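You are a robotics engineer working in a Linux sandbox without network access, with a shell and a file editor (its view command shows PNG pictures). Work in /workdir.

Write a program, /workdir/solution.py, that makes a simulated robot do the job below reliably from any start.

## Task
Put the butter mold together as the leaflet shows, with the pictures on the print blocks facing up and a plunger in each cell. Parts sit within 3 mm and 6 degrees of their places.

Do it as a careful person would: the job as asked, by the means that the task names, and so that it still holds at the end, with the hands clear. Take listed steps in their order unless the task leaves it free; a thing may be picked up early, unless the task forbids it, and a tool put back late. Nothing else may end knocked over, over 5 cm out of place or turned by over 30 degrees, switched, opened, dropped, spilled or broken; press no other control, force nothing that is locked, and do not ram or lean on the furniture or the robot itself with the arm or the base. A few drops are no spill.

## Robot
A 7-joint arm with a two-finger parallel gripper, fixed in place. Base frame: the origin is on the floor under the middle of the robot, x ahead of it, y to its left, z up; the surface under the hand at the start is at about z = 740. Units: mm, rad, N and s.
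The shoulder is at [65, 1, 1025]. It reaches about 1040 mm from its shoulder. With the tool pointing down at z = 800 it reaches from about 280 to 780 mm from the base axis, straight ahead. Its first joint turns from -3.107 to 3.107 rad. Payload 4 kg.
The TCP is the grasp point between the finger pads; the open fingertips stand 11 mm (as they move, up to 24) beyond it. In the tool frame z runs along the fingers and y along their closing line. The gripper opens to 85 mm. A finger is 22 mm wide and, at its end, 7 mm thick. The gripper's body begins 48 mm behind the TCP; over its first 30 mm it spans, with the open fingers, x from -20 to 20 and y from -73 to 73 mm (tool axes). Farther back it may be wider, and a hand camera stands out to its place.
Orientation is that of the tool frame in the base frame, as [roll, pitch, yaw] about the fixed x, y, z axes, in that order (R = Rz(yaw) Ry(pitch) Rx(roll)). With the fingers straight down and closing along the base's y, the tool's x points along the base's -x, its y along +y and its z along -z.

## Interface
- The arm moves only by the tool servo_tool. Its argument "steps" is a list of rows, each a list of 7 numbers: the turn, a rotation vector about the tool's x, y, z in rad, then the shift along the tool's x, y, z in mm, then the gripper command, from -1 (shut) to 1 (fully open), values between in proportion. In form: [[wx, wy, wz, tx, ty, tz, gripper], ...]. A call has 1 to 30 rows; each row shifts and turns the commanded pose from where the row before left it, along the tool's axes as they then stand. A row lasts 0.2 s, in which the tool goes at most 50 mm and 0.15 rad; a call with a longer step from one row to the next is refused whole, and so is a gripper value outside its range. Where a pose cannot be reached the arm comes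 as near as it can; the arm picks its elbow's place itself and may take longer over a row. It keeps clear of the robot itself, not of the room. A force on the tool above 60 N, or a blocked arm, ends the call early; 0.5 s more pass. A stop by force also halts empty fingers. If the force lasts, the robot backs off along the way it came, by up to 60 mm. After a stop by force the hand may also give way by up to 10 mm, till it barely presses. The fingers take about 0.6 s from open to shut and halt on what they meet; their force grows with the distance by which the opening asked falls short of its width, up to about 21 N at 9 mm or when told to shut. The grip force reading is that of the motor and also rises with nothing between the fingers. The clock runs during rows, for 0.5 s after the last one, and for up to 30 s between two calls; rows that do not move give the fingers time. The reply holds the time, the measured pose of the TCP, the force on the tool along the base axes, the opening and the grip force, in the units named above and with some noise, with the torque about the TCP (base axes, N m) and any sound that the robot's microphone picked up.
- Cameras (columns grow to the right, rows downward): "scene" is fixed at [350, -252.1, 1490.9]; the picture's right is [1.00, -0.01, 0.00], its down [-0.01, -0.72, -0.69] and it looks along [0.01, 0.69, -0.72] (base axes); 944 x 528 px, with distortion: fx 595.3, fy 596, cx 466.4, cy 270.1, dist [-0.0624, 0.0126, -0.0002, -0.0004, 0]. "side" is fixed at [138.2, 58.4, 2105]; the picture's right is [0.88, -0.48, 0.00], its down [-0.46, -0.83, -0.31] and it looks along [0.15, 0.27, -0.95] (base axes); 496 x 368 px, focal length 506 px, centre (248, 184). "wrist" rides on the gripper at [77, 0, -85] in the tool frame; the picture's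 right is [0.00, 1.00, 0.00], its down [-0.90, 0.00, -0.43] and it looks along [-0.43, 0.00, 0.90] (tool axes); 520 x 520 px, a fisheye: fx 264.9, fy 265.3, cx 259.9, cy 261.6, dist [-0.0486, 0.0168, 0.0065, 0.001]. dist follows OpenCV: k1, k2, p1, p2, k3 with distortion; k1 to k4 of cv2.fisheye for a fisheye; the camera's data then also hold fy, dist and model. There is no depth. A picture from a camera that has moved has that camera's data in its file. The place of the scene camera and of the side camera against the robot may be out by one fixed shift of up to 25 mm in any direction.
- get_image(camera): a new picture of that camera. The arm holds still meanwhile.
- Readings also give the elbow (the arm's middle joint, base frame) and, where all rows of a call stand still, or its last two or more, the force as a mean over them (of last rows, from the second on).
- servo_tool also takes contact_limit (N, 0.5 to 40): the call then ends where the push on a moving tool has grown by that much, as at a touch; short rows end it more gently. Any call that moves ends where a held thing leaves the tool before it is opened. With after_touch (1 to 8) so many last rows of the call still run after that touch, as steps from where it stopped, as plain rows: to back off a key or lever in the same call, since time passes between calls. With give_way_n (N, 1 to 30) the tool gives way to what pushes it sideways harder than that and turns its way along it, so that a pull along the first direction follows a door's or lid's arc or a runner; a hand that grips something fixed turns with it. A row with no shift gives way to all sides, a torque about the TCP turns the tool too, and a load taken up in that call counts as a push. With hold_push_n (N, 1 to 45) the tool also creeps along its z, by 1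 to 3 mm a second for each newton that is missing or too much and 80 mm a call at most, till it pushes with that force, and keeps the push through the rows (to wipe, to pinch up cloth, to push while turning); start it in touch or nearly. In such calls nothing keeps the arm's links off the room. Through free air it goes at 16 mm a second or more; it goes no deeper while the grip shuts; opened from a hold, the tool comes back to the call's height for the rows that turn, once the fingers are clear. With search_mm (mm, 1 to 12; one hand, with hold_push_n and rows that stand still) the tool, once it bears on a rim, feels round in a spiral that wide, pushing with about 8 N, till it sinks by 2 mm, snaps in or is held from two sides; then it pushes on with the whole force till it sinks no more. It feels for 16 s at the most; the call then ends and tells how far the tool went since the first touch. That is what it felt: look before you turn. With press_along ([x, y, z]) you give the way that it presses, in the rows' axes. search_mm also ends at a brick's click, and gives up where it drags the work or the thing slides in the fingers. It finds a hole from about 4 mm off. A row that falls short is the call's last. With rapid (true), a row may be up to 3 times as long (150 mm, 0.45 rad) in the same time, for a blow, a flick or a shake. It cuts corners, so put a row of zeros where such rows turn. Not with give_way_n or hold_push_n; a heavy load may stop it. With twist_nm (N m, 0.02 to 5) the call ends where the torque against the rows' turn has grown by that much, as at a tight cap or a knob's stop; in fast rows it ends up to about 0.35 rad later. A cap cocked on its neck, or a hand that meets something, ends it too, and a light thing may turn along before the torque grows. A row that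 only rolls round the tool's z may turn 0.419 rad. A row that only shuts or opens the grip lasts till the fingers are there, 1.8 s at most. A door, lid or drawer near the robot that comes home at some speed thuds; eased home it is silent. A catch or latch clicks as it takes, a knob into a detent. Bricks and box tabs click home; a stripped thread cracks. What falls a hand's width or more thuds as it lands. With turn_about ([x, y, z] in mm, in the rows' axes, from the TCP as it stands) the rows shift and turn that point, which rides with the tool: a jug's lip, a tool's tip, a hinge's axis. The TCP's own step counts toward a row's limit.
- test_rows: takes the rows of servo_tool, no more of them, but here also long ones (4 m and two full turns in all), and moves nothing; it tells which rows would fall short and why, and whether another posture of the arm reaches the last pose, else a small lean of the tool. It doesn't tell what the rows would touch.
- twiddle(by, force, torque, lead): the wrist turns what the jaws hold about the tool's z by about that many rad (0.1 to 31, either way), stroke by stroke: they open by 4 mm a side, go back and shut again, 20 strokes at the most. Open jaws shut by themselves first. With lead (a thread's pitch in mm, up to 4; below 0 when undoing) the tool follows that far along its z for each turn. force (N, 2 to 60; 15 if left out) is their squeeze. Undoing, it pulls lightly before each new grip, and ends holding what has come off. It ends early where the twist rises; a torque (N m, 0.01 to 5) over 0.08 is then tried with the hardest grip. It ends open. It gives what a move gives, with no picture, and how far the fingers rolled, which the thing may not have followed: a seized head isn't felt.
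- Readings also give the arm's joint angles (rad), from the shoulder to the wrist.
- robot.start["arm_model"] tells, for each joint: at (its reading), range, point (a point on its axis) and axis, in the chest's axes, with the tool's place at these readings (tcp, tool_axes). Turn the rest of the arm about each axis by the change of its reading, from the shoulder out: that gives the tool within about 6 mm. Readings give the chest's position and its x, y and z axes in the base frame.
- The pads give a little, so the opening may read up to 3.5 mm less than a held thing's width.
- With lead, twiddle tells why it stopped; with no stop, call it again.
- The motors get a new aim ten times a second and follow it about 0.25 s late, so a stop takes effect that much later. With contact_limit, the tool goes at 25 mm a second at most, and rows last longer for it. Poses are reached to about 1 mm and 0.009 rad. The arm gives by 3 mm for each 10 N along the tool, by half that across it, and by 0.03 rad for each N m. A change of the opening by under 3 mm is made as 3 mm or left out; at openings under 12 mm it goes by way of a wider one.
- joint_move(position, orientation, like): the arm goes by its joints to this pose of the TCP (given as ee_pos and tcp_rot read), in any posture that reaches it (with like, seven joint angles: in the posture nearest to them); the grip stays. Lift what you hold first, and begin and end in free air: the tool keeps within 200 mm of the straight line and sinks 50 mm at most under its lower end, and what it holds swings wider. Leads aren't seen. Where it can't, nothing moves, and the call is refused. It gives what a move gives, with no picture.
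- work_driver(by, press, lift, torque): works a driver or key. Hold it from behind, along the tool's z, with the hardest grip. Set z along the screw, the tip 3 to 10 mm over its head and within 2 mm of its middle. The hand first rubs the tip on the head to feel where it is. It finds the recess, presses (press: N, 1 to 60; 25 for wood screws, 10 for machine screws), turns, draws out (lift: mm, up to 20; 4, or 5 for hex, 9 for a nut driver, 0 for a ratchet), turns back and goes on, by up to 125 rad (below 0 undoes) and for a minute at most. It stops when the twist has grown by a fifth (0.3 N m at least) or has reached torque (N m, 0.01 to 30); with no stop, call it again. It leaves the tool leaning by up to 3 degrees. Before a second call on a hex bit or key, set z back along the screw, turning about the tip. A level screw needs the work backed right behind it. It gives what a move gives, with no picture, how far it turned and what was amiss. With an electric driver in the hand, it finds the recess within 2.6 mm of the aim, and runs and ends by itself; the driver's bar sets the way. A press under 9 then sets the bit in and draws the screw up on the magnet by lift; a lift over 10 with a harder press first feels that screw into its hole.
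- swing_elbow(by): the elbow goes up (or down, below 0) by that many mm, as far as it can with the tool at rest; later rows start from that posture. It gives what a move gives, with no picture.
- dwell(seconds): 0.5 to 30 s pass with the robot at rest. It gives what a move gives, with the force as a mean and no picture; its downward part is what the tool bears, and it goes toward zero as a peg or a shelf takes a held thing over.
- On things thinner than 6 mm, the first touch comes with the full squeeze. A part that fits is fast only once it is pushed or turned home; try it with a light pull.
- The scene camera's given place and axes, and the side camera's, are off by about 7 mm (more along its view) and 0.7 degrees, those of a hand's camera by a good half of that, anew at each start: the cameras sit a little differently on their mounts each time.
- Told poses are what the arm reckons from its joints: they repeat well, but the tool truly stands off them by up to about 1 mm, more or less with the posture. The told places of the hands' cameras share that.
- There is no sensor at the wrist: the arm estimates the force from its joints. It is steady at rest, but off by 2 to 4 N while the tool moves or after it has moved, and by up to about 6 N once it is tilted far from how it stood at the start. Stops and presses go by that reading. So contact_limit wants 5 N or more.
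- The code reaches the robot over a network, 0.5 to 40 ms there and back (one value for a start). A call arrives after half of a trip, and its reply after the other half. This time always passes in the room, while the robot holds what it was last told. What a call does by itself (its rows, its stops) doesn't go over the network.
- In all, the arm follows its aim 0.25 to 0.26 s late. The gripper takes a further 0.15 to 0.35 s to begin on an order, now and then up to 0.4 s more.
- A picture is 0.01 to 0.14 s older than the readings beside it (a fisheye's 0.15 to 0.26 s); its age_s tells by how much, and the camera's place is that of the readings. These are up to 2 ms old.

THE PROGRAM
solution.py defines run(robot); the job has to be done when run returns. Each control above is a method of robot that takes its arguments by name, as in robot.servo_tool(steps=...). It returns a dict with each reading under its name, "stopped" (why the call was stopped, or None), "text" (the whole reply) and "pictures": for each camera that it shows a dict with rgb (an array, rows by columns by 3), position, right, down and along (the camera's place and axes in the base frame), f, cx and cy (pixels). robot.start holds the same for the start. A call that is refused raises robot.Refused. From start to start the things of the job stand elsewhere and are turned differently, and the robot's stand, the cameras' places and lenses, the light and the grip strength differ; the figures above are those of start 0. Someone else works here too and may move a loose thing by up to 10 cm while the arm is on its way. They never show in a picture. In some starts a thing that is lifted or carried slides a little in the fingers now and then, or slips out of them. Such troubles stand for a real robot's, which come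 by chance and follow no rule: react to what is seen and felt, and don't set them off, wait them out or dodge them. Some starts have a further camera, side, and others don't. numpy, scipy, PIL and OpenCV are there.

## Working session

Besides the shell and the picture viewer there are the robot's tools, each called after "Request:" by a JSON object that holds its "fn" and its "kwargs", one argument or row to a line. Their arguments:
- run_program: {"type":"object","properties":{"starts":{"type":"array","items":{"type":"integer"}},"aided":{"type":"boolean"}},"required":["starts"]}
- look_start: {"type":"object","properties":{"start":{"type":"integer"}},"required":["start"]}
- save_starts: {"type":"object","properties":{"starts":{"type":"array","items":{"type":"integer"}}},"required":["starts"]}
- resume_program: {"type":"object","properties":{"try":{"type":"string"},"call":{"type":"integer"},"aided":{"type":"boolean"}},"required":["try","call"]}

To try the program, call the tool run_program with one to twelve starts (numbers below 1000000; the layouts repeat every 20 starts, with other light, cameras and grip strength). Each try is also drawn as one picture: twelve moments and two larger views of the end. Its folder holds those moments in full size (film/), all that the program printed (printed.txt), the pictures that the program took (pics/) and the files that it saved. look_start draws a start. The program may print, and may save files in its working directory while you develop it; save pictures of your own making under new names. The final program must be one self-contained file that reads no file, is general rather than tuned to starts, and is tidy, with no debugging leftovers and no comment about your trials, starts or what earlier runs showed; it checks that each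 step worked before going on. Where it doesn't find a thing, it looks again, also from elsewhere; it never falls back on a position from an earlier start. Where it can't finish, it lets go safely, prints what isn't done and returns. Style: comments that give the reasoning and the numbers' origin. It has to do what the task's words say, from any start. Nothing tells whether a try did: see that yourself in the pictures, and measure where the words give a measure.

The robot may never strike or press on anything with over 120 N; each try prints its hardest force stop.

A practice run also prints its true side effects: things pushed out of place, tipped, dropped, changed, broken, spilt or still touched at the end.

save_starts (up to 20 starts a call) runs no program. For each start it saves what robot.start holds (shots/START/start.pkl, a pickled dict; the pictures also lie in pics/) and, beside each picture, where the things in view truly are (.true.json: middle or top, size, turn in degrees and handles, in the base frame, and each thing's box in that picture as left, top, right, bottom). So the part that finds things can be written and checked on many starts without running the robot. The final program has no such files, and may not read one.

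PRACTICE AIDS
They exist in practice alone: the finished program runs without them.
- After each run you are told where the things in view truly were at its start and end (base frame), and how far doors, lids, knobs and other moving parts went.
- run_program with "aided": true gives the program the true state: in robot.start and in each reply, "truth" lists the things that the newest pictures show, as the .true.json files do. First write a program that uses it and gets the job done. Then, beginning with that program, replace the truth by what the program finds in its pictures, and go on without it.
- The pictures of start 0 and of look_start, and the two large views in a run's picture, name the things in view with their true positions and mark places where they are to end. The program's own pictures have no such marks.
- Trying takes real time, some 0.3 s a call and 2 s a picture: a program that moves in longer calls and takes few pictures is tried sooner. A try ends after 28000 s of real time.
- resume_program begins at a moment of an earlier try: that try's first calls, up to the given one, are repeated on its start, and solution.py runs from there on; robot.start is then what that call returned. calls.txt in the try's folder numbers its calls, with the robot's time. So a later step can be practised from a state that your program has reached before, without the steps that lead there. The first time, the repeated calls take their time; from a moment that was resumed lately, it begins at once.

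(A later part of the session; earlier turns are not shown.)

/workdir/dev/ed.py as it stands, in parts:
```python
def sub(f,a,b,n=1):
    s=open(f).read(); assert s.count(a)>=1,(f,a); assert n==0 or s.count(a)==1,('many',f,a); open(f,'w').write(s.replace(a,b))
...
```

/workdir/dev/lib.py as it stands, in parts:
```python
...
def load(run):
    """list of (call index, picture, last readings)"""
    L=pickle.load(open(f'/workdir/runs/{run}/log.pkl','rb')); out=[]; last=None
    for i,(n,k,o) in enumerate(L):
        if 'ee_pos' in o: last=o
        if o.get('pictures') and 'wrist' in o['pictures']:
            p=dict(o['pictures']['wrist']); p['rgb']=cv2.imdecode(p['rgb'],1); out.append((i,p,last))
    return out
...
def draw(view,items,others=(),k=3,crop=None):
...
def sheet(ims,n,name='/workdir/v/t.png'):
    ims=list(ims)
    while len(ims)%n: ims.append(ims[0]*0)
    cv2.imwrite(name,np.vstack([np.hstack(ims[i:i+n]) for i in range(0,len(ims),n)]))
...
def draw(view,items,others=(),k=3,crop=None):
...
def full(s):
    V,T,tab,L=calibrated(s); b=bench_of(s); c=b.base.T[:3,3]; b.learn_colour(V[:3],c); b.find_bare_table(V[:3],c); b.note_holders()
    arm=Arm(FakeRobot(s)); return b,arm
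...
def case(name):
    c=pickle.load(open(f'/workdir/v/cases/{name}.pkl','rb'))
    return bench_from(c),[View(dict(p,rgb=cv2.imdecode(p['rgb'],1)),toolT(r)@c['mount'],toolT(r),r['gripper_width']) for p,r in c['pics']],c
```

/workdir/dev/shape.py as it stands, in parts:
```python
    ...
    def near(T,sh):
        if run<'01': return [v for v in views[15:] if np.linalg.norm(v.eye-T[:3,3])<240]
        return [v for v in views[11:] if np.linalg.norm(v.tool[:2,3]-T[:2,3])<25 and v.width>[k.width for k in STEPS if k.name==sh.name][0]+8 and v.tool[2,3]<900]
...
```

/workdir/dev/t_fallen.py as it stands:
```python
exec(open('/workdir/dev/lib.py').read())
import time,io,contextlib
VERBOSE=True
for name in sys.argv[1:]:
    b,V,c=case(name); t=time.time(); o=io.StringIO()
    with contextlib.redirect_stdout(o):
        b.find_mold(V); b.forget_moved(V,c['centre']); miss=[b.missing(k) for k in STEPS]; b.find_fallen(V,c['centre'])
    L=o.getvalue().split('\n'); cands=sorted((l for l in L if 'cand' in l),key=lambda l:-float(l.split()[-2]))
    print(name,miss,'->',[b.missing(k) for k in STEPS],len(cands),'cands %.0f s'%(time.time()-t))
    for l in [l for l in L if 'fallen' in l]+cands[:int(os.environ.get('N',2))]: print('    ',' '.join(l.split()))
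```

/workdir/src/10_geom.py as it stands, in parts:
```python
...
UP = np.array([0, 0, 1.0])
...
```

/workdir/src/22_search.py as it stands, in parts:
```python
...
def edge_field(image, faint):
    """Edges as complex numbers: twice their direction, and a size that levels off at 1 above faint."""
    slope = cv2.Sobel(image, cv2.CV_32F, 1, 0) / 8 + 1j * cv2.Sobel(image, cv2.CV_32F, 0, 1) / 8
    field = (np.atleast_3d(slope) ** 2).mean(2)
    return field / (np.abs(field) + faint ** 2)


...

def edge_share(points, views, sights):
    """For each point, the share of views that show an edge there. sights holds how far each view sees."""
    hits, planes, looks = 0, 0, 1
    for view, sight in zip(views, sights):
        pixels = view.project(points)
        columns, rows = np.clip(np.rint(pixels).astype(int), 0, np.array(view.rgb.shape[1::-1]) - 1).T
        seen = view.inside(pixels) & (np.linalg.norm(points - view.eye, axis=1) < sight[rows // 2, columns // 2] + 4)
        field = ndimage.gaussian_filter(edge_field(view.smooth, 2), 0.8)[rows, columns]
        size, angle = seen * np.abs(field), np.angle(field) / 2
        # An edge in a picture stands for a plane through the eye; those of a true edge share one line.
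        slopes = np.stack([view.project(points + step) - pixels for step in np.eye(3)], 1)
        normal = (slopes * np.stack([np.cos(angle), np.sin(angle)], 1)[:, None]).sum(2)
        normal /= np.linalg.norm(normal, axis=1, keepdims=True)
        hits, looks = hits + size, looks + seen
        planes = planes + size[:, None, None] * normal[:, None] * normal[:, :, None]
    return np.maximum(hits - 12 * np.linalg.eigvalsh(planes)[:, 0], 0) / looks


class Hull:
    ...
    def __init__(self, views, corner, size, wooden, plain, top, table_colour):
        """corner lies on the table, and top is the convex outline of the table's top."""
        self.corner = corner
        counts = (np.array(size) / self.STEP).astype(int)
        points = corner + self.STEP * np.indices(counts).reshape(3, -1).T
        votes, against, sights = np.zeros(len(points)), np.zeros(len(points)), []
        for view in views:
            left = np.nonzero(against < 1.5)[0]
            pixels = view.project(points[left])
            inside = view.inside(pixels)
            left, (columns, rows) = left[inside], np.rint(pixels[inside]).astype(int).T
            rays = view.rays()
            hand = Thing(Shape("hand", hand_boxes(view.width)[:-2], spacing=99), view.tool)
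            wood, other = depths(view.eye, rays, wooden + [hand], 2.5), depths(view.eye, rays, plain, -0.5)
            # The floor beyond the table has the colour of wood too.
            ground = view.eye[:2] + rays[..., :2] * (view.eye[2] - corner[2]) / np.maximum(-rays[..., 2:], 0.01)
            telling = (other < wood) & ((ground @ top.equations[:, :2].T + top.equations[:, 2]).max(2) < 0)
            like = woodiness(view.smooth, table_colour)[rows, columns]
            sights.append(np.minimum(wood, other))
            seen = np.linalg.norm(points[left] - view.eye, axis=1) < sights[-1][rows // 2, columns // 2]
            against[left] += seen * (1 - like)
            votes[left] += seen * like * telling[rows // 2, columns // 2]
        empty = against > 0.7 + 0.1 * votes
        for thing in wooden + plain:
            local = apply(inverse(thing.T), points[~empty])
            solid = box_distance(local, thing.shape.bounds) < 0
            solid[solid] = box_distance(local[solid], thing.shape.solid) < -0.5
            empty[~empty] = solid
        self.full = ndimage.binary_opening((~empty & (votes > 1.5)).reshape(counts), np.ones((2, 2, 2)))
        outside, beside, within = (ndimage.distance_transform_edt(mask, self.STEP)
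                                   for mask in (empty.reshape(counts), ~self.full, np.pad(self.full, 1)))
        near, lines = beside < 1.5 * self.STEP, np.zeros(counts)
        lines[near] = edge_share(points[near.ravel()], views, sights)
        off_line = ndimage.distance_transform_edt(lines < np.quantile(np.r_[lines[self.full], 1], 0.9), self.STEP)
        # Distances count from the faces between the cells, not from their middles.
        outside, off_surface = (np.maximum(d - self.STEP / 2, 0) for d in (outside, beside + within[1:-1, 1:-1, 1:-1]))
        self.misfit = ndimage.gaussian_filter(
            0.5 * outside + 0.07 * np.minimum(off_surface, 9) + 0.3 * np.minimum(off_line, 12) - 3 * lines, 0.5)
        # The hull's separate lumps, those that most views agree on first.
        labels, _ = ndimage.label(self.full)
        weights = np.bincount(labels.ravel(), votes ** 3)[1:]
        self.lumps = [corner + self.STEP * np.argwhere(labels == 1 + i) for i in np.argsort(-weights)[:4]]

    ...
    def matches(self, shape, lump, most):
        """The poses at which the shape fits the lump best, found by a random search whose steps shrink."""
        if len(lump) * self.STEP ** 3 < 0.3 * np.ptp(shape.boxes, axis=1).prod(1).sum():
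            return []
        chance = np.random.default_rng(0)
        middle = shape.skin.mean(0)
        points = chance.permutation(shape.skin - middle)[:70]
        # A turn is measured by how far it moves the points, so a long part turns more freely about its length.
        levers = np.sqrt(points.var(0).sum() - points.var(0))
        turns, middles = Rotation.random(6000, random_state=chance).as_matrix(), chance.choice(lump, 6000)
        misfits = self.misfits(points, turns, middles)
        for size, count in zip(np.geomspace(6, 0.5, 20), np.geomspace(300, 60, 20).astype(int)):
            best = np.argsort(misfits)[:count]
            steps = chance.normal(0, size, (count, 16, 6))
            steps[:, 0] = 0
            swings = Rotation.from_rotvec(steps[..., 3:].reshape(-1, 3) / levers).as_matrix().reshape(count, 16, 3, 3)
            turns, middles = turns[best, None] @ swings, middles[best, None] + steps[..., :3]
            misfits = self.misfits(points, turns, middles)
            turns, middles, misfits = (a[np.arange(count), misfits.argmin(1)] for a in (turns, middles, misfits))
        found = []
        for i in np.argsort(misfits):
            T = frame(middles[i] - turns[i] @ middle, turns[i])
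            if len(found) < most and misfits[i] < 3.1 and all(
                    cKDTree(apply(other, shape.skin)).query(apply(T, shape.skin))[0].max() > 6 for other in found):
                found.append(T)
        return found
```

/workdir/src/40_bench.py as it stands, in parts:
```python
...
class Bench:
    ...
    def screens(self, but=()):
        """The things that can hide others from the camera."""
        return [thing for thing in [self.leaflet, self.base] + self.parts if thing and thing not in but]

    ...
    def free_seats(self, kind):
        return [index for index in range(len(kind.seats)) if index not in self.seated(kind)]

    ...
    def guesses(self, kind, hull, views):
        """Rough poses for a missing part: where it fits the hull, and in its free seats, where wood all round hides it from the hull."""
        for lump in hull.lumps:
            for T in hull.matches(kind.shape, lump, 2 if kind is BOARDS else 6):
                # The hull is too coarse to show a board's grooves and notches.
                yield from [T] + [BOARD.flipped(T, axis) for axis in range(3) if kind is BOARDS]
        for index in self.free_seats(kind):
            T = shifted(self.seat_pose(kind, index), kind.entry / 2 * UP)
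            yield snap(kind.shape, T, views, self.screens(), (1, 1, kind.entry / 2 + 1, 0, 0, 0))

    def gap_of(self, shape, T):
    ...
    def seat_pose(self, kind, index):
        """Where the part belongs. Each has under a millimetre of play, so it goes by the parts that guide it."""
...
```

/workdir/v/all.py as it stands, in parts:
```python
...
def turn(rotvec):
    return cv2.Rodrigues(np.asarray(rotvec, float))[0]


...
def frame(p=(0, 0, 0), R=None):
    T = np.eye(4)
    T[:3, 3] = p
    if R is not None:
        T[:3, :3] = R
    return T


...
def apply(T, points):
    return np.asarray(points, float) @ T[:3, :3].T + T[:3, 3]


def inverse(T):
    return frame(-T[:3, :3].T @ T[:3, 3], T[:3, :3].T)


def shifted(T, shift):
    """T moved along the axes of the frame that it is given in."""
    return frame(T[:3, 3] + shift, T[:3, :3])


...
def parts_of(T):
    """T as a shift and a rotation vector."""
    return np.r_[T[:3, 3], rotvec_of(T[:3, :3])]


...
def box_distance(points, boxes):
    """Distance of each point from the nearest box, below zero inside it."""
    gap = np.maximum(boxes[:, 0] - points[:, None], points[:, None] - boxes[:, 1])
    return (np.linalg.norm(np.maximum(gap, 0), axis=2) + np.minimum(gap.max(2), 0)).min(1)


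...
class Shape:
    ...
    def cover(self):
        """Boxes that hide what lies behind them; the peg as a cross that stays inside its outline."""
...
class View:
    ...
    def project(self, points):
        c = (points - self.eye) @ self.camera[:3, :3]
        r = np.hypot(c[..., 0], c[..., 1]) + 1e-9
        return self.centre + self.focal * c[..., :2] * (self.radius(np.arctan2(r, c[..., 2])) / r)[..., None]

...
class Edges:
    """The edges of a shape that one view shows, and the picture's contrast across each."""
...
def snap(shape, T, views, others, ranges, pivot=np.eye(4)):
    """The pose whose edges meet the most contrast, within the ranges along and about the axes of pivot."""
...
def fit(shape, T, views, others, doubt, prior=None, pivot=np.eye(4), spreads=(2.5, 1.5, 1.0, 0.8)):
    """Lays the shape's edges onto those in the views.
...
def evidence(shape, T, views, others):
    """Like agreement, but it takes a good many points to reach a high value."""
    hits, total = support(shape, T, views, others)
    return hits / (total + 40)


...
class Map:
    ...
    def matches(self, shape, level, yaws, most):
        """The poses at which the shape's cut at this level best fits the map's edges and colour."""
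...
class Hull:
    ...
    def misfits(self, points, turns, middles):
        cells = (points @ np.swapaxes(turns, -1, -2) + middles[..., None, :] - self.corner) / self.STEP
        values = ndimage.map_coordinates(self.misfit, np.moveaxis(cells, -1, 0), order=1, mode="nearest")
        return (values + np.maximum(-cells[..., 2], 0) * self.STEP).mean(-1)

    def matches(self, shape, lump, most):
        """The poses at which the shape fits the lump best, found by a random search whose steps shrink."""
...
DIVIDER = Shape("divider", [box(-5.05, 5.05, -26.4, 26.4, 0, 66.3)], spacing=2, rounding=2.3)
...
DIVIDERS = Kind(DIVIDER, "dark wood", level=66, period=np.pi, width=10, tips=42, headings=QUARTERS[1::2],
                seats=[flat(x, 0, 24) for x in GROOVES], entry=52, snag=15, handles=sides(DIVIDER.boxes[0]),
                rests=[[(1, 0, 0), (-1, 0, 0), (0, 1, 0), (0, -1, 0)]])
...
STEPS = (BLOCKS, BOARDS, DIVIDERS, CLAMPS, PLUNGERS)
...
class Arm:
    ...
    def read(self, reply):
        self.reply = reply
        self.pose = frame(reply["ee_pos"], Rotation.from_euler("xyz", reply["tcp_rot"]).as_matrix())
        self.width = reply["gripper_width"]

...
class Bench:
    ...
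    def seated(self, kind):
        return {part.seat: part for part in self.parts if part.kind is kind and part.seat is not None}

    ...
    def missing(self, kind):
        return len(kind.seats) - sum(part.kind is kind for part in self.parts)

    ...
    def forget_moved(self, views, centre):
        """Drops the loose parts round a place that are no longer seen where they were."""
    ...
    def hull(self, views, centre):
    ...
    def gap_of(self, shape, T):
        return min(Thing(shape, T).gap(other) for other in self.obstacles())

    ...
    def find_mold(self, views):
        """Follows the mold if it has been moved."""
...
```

```bash
cd /workdir; export OMP_NUM_THREADS=1 OPENBLAS_NUM_THREADS=1; cat > /tmp/a.py <<'E'
exec(open('/workdir/dev/lib.py').read())
W={'div8b':(190,398,821),'plu7a':(413,371,830),'div2a':None}
ims=[]
for n,w in W.items():
    b,V,c=case(n); print(n,len(V),[b.missing(k) for k in STEPS],[len(b.seated(k)) for k in STEPS], c['centre'], b.base.T[:3,3])
    big=w is None
    w=w or b.base.T[:3,3]+(0,0,60)
    for v in V:
        p=v.project(np.array([w],float))[0]
        s=330 if big else 130
        ims.append(cv2.resize(cv2.getRectSubPix(v.rgb[:,:,::-1].copy(),(s,s),tuple(p)),(220,220),interpolation=cv2.INTER_CUBIC))
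sheet(ims,7)
E
python3 /tmp/a.py; cat dev/grab.py
```

```text
div8b 7 [0, 0, 1, 0, 0] [4, 2, 0, 0, 0] [ 86.87 659.78 739.37] [272.74 480.64 739.37]
plu7a 7 [0, 0, 0, 0, 1] [4, 2, 5, 2, 2] [412.36 370.27 860.99] [433.74 386.19 739.8 ]
div2a 7 [0, 0, 1, 0, 0] [4, 2, 1, 0, 0] [494.38 378.34 847.71] [458.3  418.12 739.81]
"""Keeps chosen explore cases, with their pictures, in v/cases/NAME.pkl. Arguments: name:run:index"""
import pickle,sys,os,cv2
os.makedirs('/workdir/v/cases',exist_ok=True); last=None
for a in sys.argv[1:]:
    name,run,i=a.split(':')
    if run!=last: L=None; L=pickle.load(open(f'/workdir/runs/{run}/log.pkl','rb')); C=pickle.load(open(f'/workdir/runs/{run}/cases.pkl','rb')); last=run
    c=C[int(i)]; c['pics']=[(L[k][2]['pictures']['wrist'],next({x:o[x] for x in('ee_pos','tcp_rot','gripper_width')} for _,_,o in L[k::-1] if 'ee_pos' in o)) for k in c['views']]
    pickle.dump(c,open(f'/workdir/v/cases/{name}.pkl','wb'))
```

View /workdir/v/t.png

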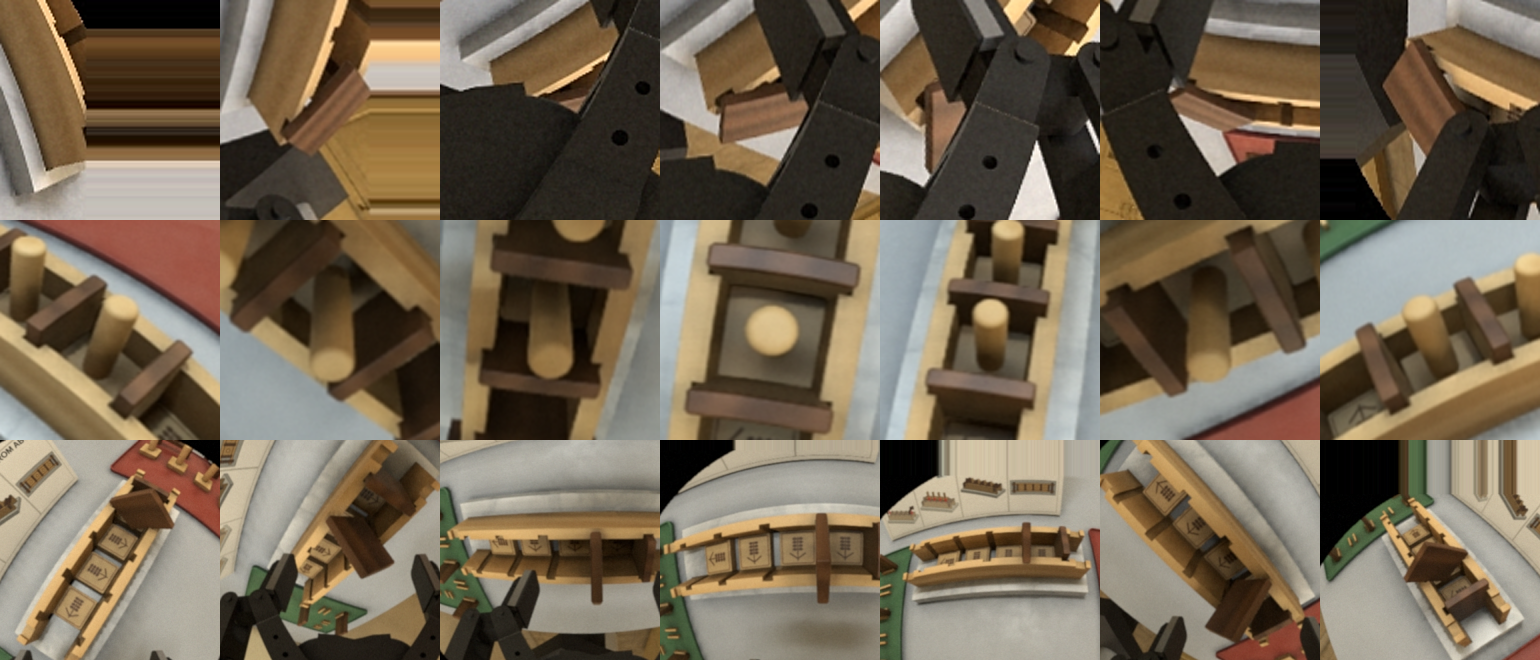

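```bash
cd /workdir; export OMP_NUM_THREADS=1 OPENBLAS_NUM_THREADS=1; cat > /tmp/e.py <<'E'
exec(open('/workdir/dev/ed.py').read())
f='22_search.py'
sub(f,"""            telling = (other < wood) & ((ground @ top.equations[:, :2].T + top.equations[:, 2]).max(2) < 0)
""","""            telling = (other < wood) & ((ground @ top.equations[:, :2].T + top.equations[:, 2]).max(2) < 0)
            # Wood in front of known wood says less, but it is all that shows of a part that fell onto the mold.
            telling = np.where(telling, 1, 0.5 * np.isfinite(wood))
""")
sub(f,"""        near, lines = beside < 1.5 * self.STEP, np.zeros(counts)
""","""        near, lines = beside < 1.5 * self.STEP, np.zeros(counts)
        known = cKDTree(np.vstack([apply(thing.T, thing.shape.points) for thing in wooden]))
        near[near] = known.query(points[near.ravel()], distance_upper_bound=9)[0] > self.STEP
""")
f='40_bench.py'
sub(f,"""        for index in self.free_seats(kind):
            T = shifted(self.seat_pose(kind, index), kind.entry / 2 * UP)
            yield snap(kind.shape, T, views, self.screens(), (1, 1, kind.entry / 2 + 1, 0, 0, 0))
""","""        for index, height in itertools.product(self.free_seats(kind), range(0, kind.entry + 4, 8)):
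            yield shifted(self.seat_pose(kind, index), height * UP)
""")
E
cat dev/ed.py; python3 /tmp/e.py; python3 dev/t_fallen.py plu2a plu11a cla14a plu2b & python3 dev/t_fallen.py plu7a div2a plu7b plu11b > /tmp/o2; wait; cat /tmp/o2
```

```text
def sub(f,a,b,n=1):
    s=open(f).read(); assert s.count(a)>=1,(f,a); assert n==0 or s.count(a)==1,('many',f,a); open(f,'w').write(s.replace(a,b))
def between(f,a,b,new):
    s=open(f).read(); i=s.index(a); j=s.index(b,i+1) if b else len(s); open(f,'w').write(s[:i]+new+s[j:])
plu2a [0, 0, 0, 0, 1] -> [0, 0, 0, 0, 1] 2 cands 11 s
     cand plunger [440.98 437.97 804.15] [-0.03 -0.01 1. ] (100, 550) 0.17 0.4
     cand plunger [404.59 478.76 801. ] [-0.02 0. 1. ] (79, 453) 0.16 0.5
plu11a [0, 0, 0, 0, 1] -> [0, 0, 0, 0, 1] 3 cands 12 s
     cand plunger [554.04 286.93 800.07] [-0. 0.01 1. ] (112, 425) 0.24 -1.4
     cand plunger [398.36 330.22 802.33] [0.01 0.04 1. ] (69, 300) 0.2 -0.2
cla14a [0, 0, 0, 1, 0] -> [0, 0, 0, 1, 0] 8 cands 15 s
     cand clamp [422.44 528.09 785.31] [-0.07 -0.02 1. ] (156, 304) 0.45 -3.4
     cand clamp [210.21 381.03 804.67] [-0.05 0.99 0.1 ] (190, 627) 0.28 -4.7
plu2b [0, 0, 0, 0, 1] -> [0, 0, 0, 0, 1] 2 cands 10 s
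     cand plunger [404.85 477.16 794.02] [-0.01 -0.02 1. ] (104, 425) 0.22 -0.5
     cand plunger [439.4 437.33 802.17] [-0.02 0.05 1. ] (61, 522) 0.11 -0.3
plu7a [0, 0, 0, 0, 1] -> [0, 0, 0, 0, 1] 2 cands 11 s
     cand plunger [412.58 370.06 804.32] [-0.01 -0. 1. ] (247, 555) 0.42 0.1
     cand plunger [367.81 336.81 804.41] [ 0.01 -0.01 1. ] (137, 524) 0.24 -1.0
div2a [0, 0, 1, 0, 0] -> [0, 0, 1, 0, 0] 4 cands 12 s
     cand divider [494.36 377.66 793.25] [ 0. -0.01 1. ] (247, 739) 0.32 -0.1
     cand divider [422.76 458.13 773.84] [-0.02 0. 1. ] (187, 546) 0.32 -0.5
plu7b [0, 0, 0, 0, 1] -> [0, 0, 0, 0, 1] 2 cands 10 s
     cand plunger [412.81 370.45 804.41] [0.01 0. 1. ] (256, 613) 0.39 0.8
     cand plunger [370.04 338.68 804.03] [ 0.01 -0.01 1. ] (107, 458) 0.21 -0.5
plu11b [0, 0, 0, 0, 1] -> [0, 0, 0, 0, 1] 3 cands 12 s
     cand plunger [398.88 330.92 803.38] [ 0.02 -0.03 1. ] (138, 520) 0.25 -1.0
     cand plunger [556.16 285.82 800.3 ] [ 0. -0. 1.] (96, 413) 0.21 -0.3Traceback (most recent call last):
  File "/tmp/e.py", line 3, in <module>
    sub(f,"""            telling = (other < wood) & ((ground @ top.equations[:, :2].T + top.equations[:, 2]).max(2) < 0)
    ~~~^^^^^^^^^^^^^^^^^^^^^^^^^^^^^^^^^^^^^^^^^^^^^^^^^^^^^^^^^^^^^^^^^^^^^^^^^^^^^^^^^^^^^^^^^^^^^^^^^^^^^^^^^^^^^^^^^
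    ""","""            telling = (other < wood) & ((ground @ top.equations[:, :2].T + top.equations[:, 2]).max(2) < 0)
    ^^^^^^^^^^^^^^^^^^^^^^^^^^^^^^^^^^^^^^^^^^^^^^^^^^^^^^^^^^^^^^^^^^^^^^^^^^^^^^^^^^^^^^^^^^^^^^^^^^^^^^^^^^^^^^^^^^
                # Wood in front of known wood says less, but it is all that shows of a part that fell onto the mold.
                ^^^^^^^^^^^^^^^^^^^^^^^^^^^^^^^^^^^^^^^^^^^^^^^^^^^^^^^^^^^^^^^^^^^^^^^^^^^^^^^^^^^^^^^^^^^^^^^^^^^^
                telling = np.where(telling, 1, 0.5 * np.isfinite(wood))
                ^^^^^^^^^^^^^^^^^^^^^^^^^^^^^^^^^^^^^^^^^^^^^^^^^^^^^^^
    """)
    ^^^^
  File "<string>", line 2, in sub
FileNotFoundError: [Errno 2] No such file or directory: '22_search.py'
```

```bash
cd /workdir; export OMP_NUM_THREADS=1 OPENBLAS_NUM_THREADS=1; (cd src && python3 /tmp/e.py) && { python3 dev/t_fallen.py plu2a plu11a cla14a plu2b & python3 dev/t_fallen.py plu7a div2a plu7b plu11b > /tmp/o2; wait; cat /tmp/o2; }
```

```text
plu2a [0, 0, 0, 0, 1] -> [0, 0, 0, 0, 0] 32 cands 23 s
     fallen plunger [407.63 474.08 821.99] [ 0.58 -0.63 0.51] 0.75 False None
     cand plunger [407.63 474.08 821.99] [ 0.58 -0.63 0.51] (631, 797) 0.75 -2.6
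     cand plunger [407.6 474.09 821.97] [-0.63 -0.58 0.51] (634, 801) 0.75 -2.6
plu11a [0, 0, 0, 0, 1] -> [0, 0, 0, 0, 0] 39 cands 25 s
     fallen plunger [560.29 290.89 816.56] [ 0.71 -0.49 0.51] 0.8 False None
     cand plunger [560.29 290.89 816.56] [ 0.71 -0.49 0.51] (554, 656) 0.8 -3.0
     cand plunger [560.27 290.94 816.56] [-0.71 0.49 0.51] (552, 655) 0.79 -3.0
cla14a [0, 0, 0, 1, 0] -> [0, 0, 0, 0, 0] 14 cands 17 s
     fallen clamp [218.29 354.85 800.98] [-0.27 0.35 0.9 ] 0.76 False None
     cand clamp [218.29 354.85 800.98] [-0.27 0.35 0.9 ] (810, 1027) 0.76 -0.4
     cand clamp [218.29 354.85 800.97] [ 0.27 -0.35 0.9 ] (809, 1027) 0.76 -0.2
plu2b [0, 0, 0, 0, 1] -> [0, 0, 0, 0, 0] 32 cands 24 s
     fallen plunger [407.68 474.36 822.22] [-0.62 -0.59 0.52] 0.78 False None
     cand plunger [407.68 474.36 822.22] [-0.62 -0.59 0.52] (581, 708) 0.78 -2.2
     cand plunger [407.7 474.41 822.23] [ 0.58 -0.62 0.52] (574, 704) 0.77 -2.2
plu7a [0, 0, 0, 0, 1] -> [0, 0, 0, 0, 0] 20 cands 19 s
     fallen plunger [412.72 369.91 778.57] [-0. -0. 1.] 0.82 False 1
     cand plunger [412.72 369.91 778.57] [-0. -0. 1.] (380, 424) 0.82 -0.4
     cand plunger [412.69 370.08 786.12] [-0. -0. 1.] (293, 432) 0.62 -0.2
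div2a [0, 0, 1, 0, 0] -> [0, 0, 1, 0, 0] 52 cands 33 s
     cand divider [655.59 453.77 783.34] [ 0.16 -0.99 -0. ] (309, 546) 0.53 -35.5
     cand divider [543.97 579.89 810.33] [ 0.2 -0.9 -0.4] (218, 421) 0.47 -21.8
plu7b [0, 0, 0, 0, 1] -> [0, 0, 0, 0, 0] 20 cands 19 s
     fallen plunger [412.96 369.99 778.73] [ 0. -0. 1.] 0.85 False 1
     cand plunger [412.96 369.99 778.73] [ 0. -0. 1.] (391, 419) 0.85 -0.3
     cand plunger [412.88 370.09 783.23] [ 0. -0. 1.] (309, 405) 0.69 -0.9
plu11b [0, 0, 0, 0, 1] -> [0, 0, 0, 0, 0] 45 cands 29 s
     fallen plunger [560.78 290.21 816.49] [ 0.69 -0.51 0.51] 0.7 False None
     cand plunger [560.78 290.21 816.49] [ 0.69 -0.51 0.51] (468, 630) 0.7 -2.8
     cand plunger [677.31 398.74 795.96] [ 0.4 -0.5 0.77] (109, 154) 0.56 -44.0
```

```bash
cd /workdir; export OMP_NUM_THREADS=1 OPENBLAS_NUM_THREADS=1; cat > /tmp/c.py <<'E'
exec(open('/workdir/dev/lib.py').read())
b,V,c=case('div2a'); import io,contextlib
with contextlib.redirect_stdout(io.StringIO()): b.find_mold(V); b.forget_moved(V,c['centre'])
R=[]
for idx in (1,3):
  for h in (55,65,75):
    for a in np.arange(-0.8,0.9,0.27):
      for y in (-12,0,12):
        T=b.seat_pose(DIVIDERS,idx)@frame((0,y,h+33-10),turn((a,0,0)))@frame((0,0,-33))
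        if np.linalg.norm(T[:2,3]-c['centre'][:2])>60: continue
        T,_=fit(DIVIDER,T,V,b.screens(),(4,4,4,.15,.15,.15),spreads=(6,4,2.5,1.5,1)); R.append((evidence(DIVIDER,T,V,b.screens()),T))
R.sort(key=lambda r:-r[0]); print([round(r[0],2) for r in R[:6]]); T=R[0][1]; print(parts_of(inverse(b.base.T)@T), b.gap_of(DIVIDER,T))
pickle.dump(T,open('/tmp/div2a_T.pkl','wb'))
h=b.hull(V,c['centre']); P=DIVIDER.skin; m=P.mean(0)
print('true misfit',h.misfits(P-m,T[:3,:3],apply(T,m)))
for l in h.lumps[:1]:
  for M in h.matches(DIVIDER,l,6): print(apply(inverse(b.base.T)@M,m),h.misfits(P-m,M[:3,:3],apply(M,m)))
sheet([draw(v,[(DIVIDER,T)],b.screens(),2,300) for v in V],4)
E
python3 /tmp/c.py
```

```text
[0.3, 0.29, 0.27, 0.26, 0.26, 0.24]
[-54.4   26.57  82.06   0.88   0.     0.02] 0.8639988868438906
true misfit 3.7710663391625743
[42.69  4.74 63.1 ] 0.5496335575075822
[36.59  5.81 63.24] 0.6488715013380842
[43.1   4.54 67.43] 0.6179959751088776
[13.53  4.63 67.2 ] 0.6897430857476282
[11.23  4.11 63.26] 0.7405157040958324
[19.88  3.22 69.76] 0.8582035325007317
```

View /workdir/v/t.png

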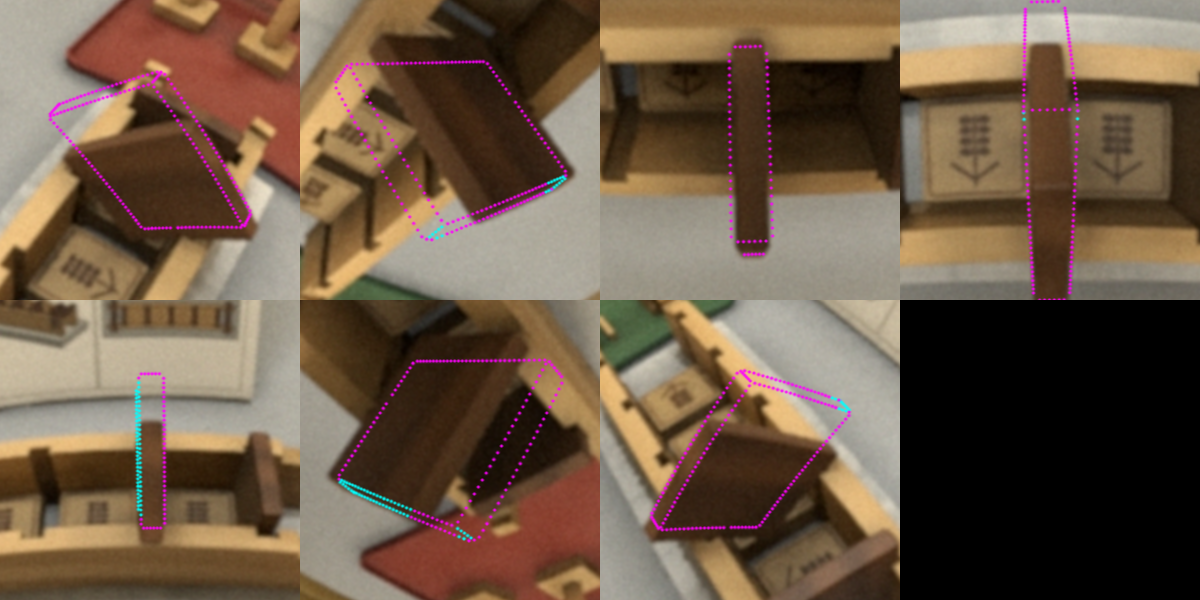

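```bash
cd /workdir; export OMP_NUM_THREADS=1 OPENBLAS_NUM_THREADS=1; sed -i 's/for h in (55,65,75)/for h in (35,43,51)/; s/np.arange(-0.8,0.9,0.27)/np.arange(-1.5,1.6,0.2)/; s/for y in (-12,0,12)/for y in (-16,-6,6,16)/' /tmp/c.py; python3 /tmp/c.py
```

```text
[0.78, 0.56, 0.47, 0.43, 0.41, 0.4]
[-53.56 -13.56  64.14  -0.69  -0.01   0.  ] -2.995588869197128
true misfit 1.5397546855418647
[42.69  4.74 63.1 ] 0.5496335575075822
[36.59  5.81 63.24] 0.6488715013380842
[43.1   4.54 67.43] 0.6179959751088776
[13.53  4.63 67.2 ] 0.6897430857476282
[11.23  4.11 63.26] 0.7405157040958324
[19.88  3.22 69.76] 0.8582035325007317
```

```bash
cd /workdir; export OMP_NUM_THREADS=1 OPENBLAS_NUM_THREADS=1; cat > /tmp/e.py <<'E'
exec(open('/workdir/dev/ed.py').read())
f='22_search.py'
sub(f,"""        known = cKDTree(np.vstack([apply(thing.T, thing.shape.points) for thing in wooden]))
        near[near] = known.query(points[near.ravel()], distance_upper_bound=9)[0] > self.STEP
""","")
sub(f,'''def edge_share(points, views, sights):
    """For each point, the share of views that show an edge there. sights holds how far each view sees."""
''','''def strange_edges(view, things):
    """The picture's edge field, with the edges of the known things wiped out 5 px wide."""
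    strange = np.ones(view.rgb.shape[:2], np.uint8)
    for thing in things:
        edges = Edges(thing.shape, thing.T, view, [other for other in things if other is not thing], 1)
        ends = edges.pixels[:, None] + edges.normal[:, None, ::-1] * [(4, -4), (-4, 4)]
        cv2.polylines(strange, np.rint(ends).astype(np.int32), False, 0, 3)
    return strange * ndimage.gaussian_filter(edge_field(view.smooth, 2), 0.8)


def edge_share(points, views, sights, things):
    """For each point, the share of views that show a strange edge there. sights holds how far each view sees."""
''')
sub(f,"field = ndimage.gaussian_filter(edge_field(view.smooth, 2), 0.8)[rows, columns]","field = strange_edges(view, things)[rows, columns]")
sub(f,"edge_share(points[near.ravel()], views, sights)","edge_share(points[near.ravel()], views, sights, wooden)\n        self.lines = lines  #DBG")
E
(cd src && python3 /tmp/e.py); cat > /tmp/d.py <<'E'
exec(open('/workdir/dev/lib.py').read())
b,V,c=case('div2a'); import io,contextlib,time
with contextlib.redirect_stdout(io.StringIO()): b.find_mold(V); b.forget_moved(V,c['centre'])
T=pickle.load(open('/tmp/div2a_T.pkl','rb')); t=time.time()
h=b.hull(V,c['centre']); P=DIVIDER.skin; m=P.mean(0); print(time.time()-t)
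print('true misfit',h.misfits(P-m,T[:3,:3],apply(T,m)))
print('quantiles in full',np.quantile(h.lines[h.full],[.5,.8,.9,.95,.99]),h.full.sum())
cells=(apply(T,P)-h.corner)/3; print('true edge',np.quantile(ndimage.map_coordinates(ndimage.maximum_filter(h.lines,2),cells.T,order=0),[.1,.25,.5,.75,.9]))
for l in h.lumps[:1]:
  for M in h.matches(DIVIDER,l,6): print(apply(inverse(b.base.T)@M,m),h.misfits(P-m,M[:3,:3],apply(M,m)))
sheet([(255*np.abs(strange_edges(v,b.parts+b.holders+[b.leaflet]))).astype(np.uint8) for v in V[:6]],3)
E
python3 /tmp/d.py
```

```text
9.422056674957275
true misfit 1.5670399395783867
quantiles in full [0.12 0.24 0.32 0.4  0.56] 21004
true edge [0.08 0.17 0.31 0.5  0.6 ]
[43.69  5.62 62.6 ] 0.5359991367940731
[38.9   6.26 62.76] 0.6360666356316141
[ 6.86  4.06 62.53] 0.6811804521110533
[43.47  6.17 70.06] 0.720977336419796
[11.29  2.96 69.43] 0.7221293101039555
[-1.17  5.67 65.57] 0.8100787357322093
```

View /workdir/v/t.png

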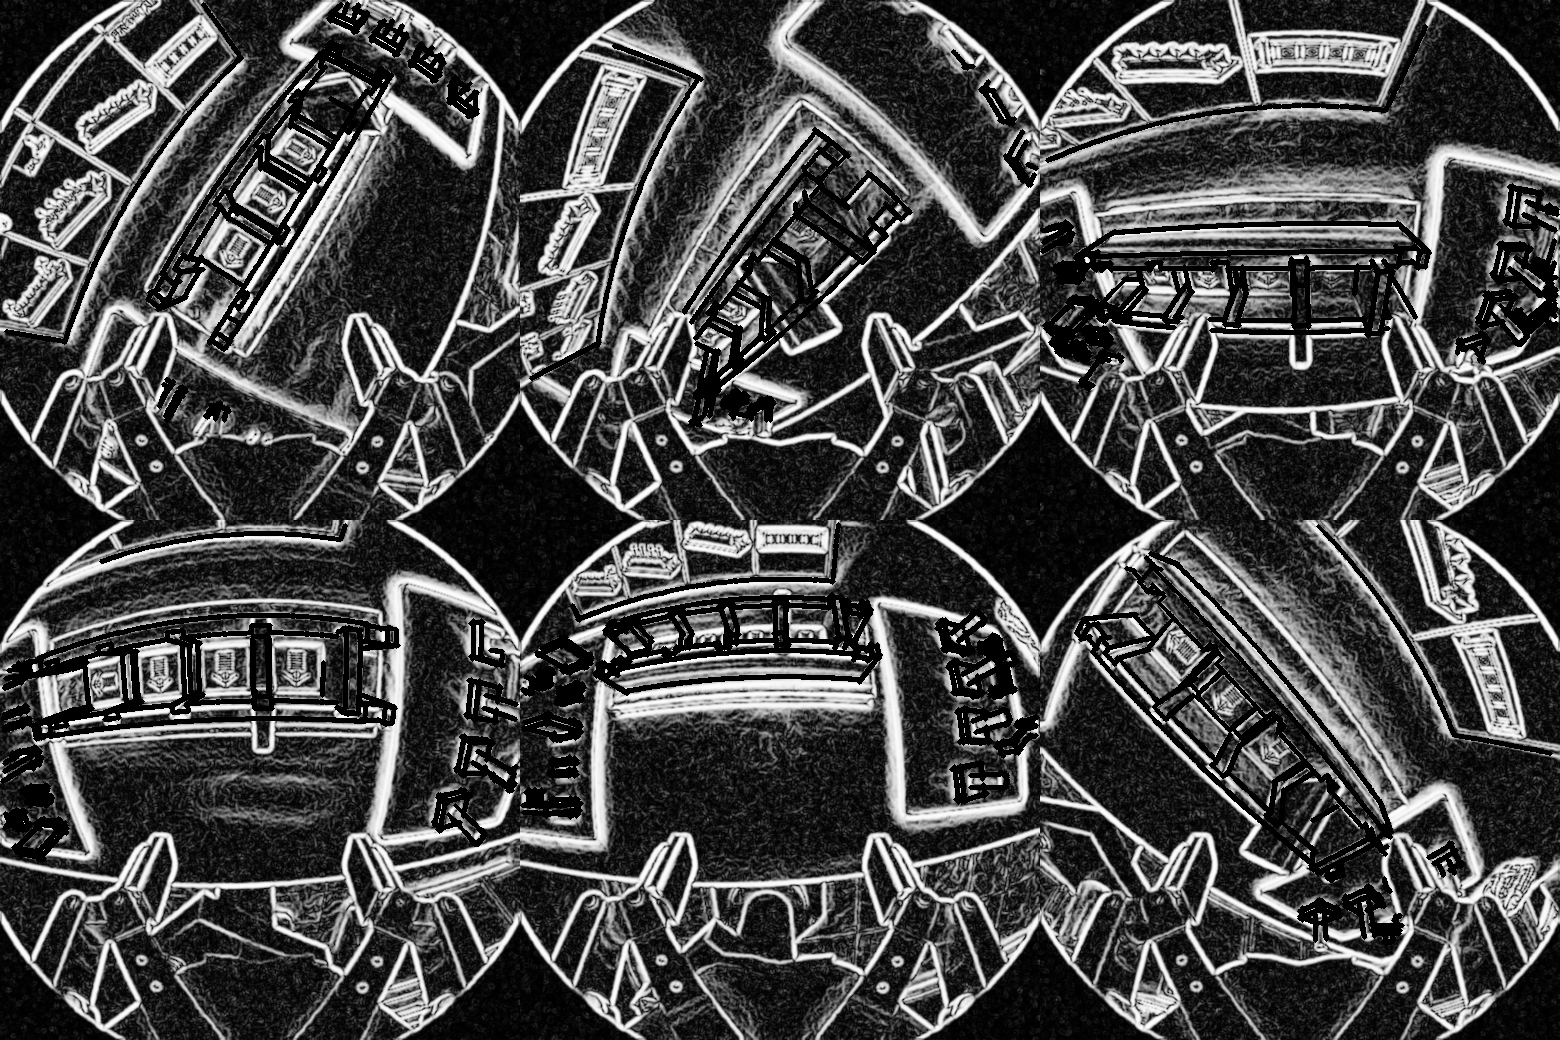

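```bash
cd /workdir; export OMP_NUM_THREADS=1 OPENBLAS_NUM_THREADS=1; cp bak/src8/22_search.py src/22_search.py; cat > /tmp/e.py <<'E'
exec(open('/workdir/dev/ed.py').read())
f='22_search.py'
sub(f,"votes, against, sights = np.zeros(len(points)), np.zeros(len(points)), []","(votes, hints, against), sights = np.zeros((3, len(points))), []")
sub(f,"""            votes[left] += seen * like * telling[rows // 2, columns // 2]
""","""            votes[left] += seen * like * telling[rows // 2, columns // 2]
            hints[left] += seen * like * (wood < other)[rows // 2, columns // 2]
""")
sub(f,"""        self.full = ndimage.binary_opening((~empty & (votes > 1.5)).reshape(counts), np.ones((2, 2, 2)))
""","""        # Wood in front of known wood is only a hint, but most of a part that fell onto the mold is seen so.
        sure, self.full = (ndimage.binary_opening((~empty & (votes + share * hints > 1.5)).reshape(counts), np.ones((2, 2, 2)))
                           for share in (0, 0.5))
""")
sub(f,"ndimage.label(self.full)","ndimage.label(sure)")
sub(f,"""        if len(lump) * self.STEP ** 3 < 0.3 * np.ptp(shape.boxes, axis=1).prod(1).sum():
            return []
        chance = np.random.default_rng(0)
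        middle = shape.skin.mean(0)
        points = chance.permutation(shape.skin - middle)[:70]
""","""        share = len(lump) * self.STEP ** 3 / np.ptp(shape.solid, axis=1).prod(1).sum()
        if share < 0.02:
            return []
        chance = np.random.default_rng(0)
        middle = shape.skin.mean(0)
        points, probes = chance.permutation(shape.skin - middle)[:70], chance.choice(lump, 8)

        def misfit(turns, middles):
            \"\"\"A lump much smaller than the part is only its tip, which the part has to cover.\"\"\"
            if share > 0.6:
                return self.misfits(points, turns, middles)
            local = (probes - middles[..., None, :]) @ turns + middle
            gaps = box_distance(local.reshape(-1, 3), shape.solid).reshape(local.shape[:-1])
            return self.misfits(points, turns, middles) + 0.15 * np.maximum(gaps, 0).mean(-1)

""")
sub(f,"""        misfits = self.misfits(points, turns, middles)
        for size""","""        if share <= 0.6:
            middles = middles - (turns @ chance.choice(points, 6000)[..., None])[..., 0]
        misfits = misfit(turns, middles)
        for size""")
sub(f,"""            misfits = self.misfits(points, turns, middles)
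            turns, middles, misfits""","""            misfits = misfit(turns, middles)
            turns, middles, misfits""")
sub(f,"        found = []\n","        found = []\n        print('     lump', shape.name, len(lump), lump.mean(0), round(share, 2), misfits.min()) if VERBOSE else 0  #DBG\n")
E
(cd src && python3 /tmp/e.py); sed -i "s/if 'fallen' in l\]/if 'fallen' in l or ('lump' in l and os.environ.get('L'))]/" dev/t_fallen.py; export L=1; python3 dev/t_fallen.py plu2a plu11a cla14a plu2b & python3 dev/t_fallen.py plu7a div2a cla14b plu11b > /tmp/o2; wait; cat /tmp/o2
```

```text
plu2a [0, 0, 0, 0, 1] -> [0, 0, 0, 0, 1] 14 cands 16 s
     cand plunger [440.71 438.51 817.5 ] [ 0.01 -0.01 1. ] (165, 693) 0.23 0.9
     cand plunger [405.93 477.76 778.53] [-0.02 -0.01 1. ] (96, 381) 0.23 -1.1
plu11a [0, 0, 0, 0, 1] -> [0, 0, 0, 0, 0] 27 cands 23 s
     lump plunger 336 [516.15 265.78 846.37] 0.24 0.34742736140056707
     fallen plunger [560.29 290.9 816.56] [ 0.71 -0.49 0.51] 0.8 False None
     cand plunger [560.29 290.9 816.56] [ 0.71 -0.49 0.51] (557, 656) 0.8 -3.0
     cand plunger [560.29 290.99 816.55] [ 0.71 -0.48 0.51] (549, 649) 0.8 -3.1
cla14a [0, 0, 0, 1, 0] -> [0, 0, 0, 0, 0] 20 cands 22 s
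     lump clamp 2214 [227.69 356.23 808.9 ] 2.54 0.8696324992237904
     lump clamp 26 [203.57 385.04 829.02] 0.03 0.8778333009301783
     fallen clamp [218.29 354.84 800.98] [ 0.27 -0.35 0.9 ] 0.76 False None
     cand clamp [218.29 354.86 800.97] [-0.27 0.35 0.9 ] (808, 1027) 0.76 -0.4
     cand clamp [218.29 354.84 800.98] [ 0.27 -0.35 0.9 ] (810, 1027) 0.76 -0.2
plu2b [0, 0, 0, 0, 1] -> [0, 0, 0, 0, 0] 20 cands 19 s
     lump plunger 85 [370.45 512.58 856.43] 0.06 0.1402636632613742
     fallen plunger [407.66 474.4 822.21] [ 0.59 -0.62 0.52] 0.78 False None
     cand plunger [407.67 474.37 822.22] [-0.62 -0.59 0.52] (581, 708) 0.78 -2.2
     cand plunger [407.66 474.4 822.21] [ 0.59 -0.62 0.52] (580, 706) 0.78 -2.2
plu7a [0, 0, 0, 0, 1] -> [0, 0, 0, 0, 0] 14 cands 15 s
     fallen plunger [412.72 369.91 778.57] [-0. -0. 1.] 0.82 False 1
     cand plunger [412.72 369.91 778.57] [-0. -0. 1.] (380, 424) 0.82 -0.4
     cand plunger [412.69 370.08 786.12] [-0. -0. 1.] (293, 432) 0.62 -0.2
div2a [0, 0, 1, 0, 0] -> [0, 0, 0, 0, 0] 40 cands 30 s
     lump divider 367 [474.95 360.07 845.72] 0.28 1.3081841952863096
     lump divider 30 [492.38 376.34 783.11] 0.02 1.449121002508339
     fallen divider [504.11 387.08 803.97] [-0.01 0.64 0.77] 0.78 False None
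     cand divider [473.2 358.23 855.03] [-0.01 -0.64 -0.77] (697, 857) 0.78 -3.0
     cand divider [473.42 358.43 855. ] [-0.02 -0.63 -0.78] (664, 862) 0.74 -3.1
cla14b [0, 0, 0, 1, 0] -> [0, 0, 0, 0, 0] 26 cands 27 s
     lump clamp 209 [248.24 324.36 815.88] 0.24 1.1876693286048272
     lump clamp 176 [213.6 352.95 786.67] 0.2 1.4431458326893092
     lump clamp 154 [235.99 357.06 853.32] 0.18 1.3772883614959115
     fallen clamp [218.19 354.99 801.03] [-0.28 0.35 0.9 ] 0.84 False None
     cand clamp [218.2 355.01 801.04] [ 0.28 -0.35 0.9 ] (680, 769) 0.84 -0.1
     cand clamp [218.18 354.97 801. ] [ 0.28 -0.35 0.9 ] (667, 754) 0.84 -0.3
plu11b [0, 0, 0, 0, 1] -> [0, 0, 0, 0, 0] 27 cands 22 s
     lump plunger 402 [517.53 264.13 844.02] 0.28 0.8368876392021609
     fallen plunger [560.22 291.26 816.51] [0.47 0.72 0.51] 0.76 False None
     cand plunger [560.22 291.26 816.51] [0.47 0.72 0.51] (517, 637) 0.76 -2.8
     cand plunger [560.71 290.53 816.17] [ 0.69 -0.51 0.51] (466, 624) 0.7 -2.9
```

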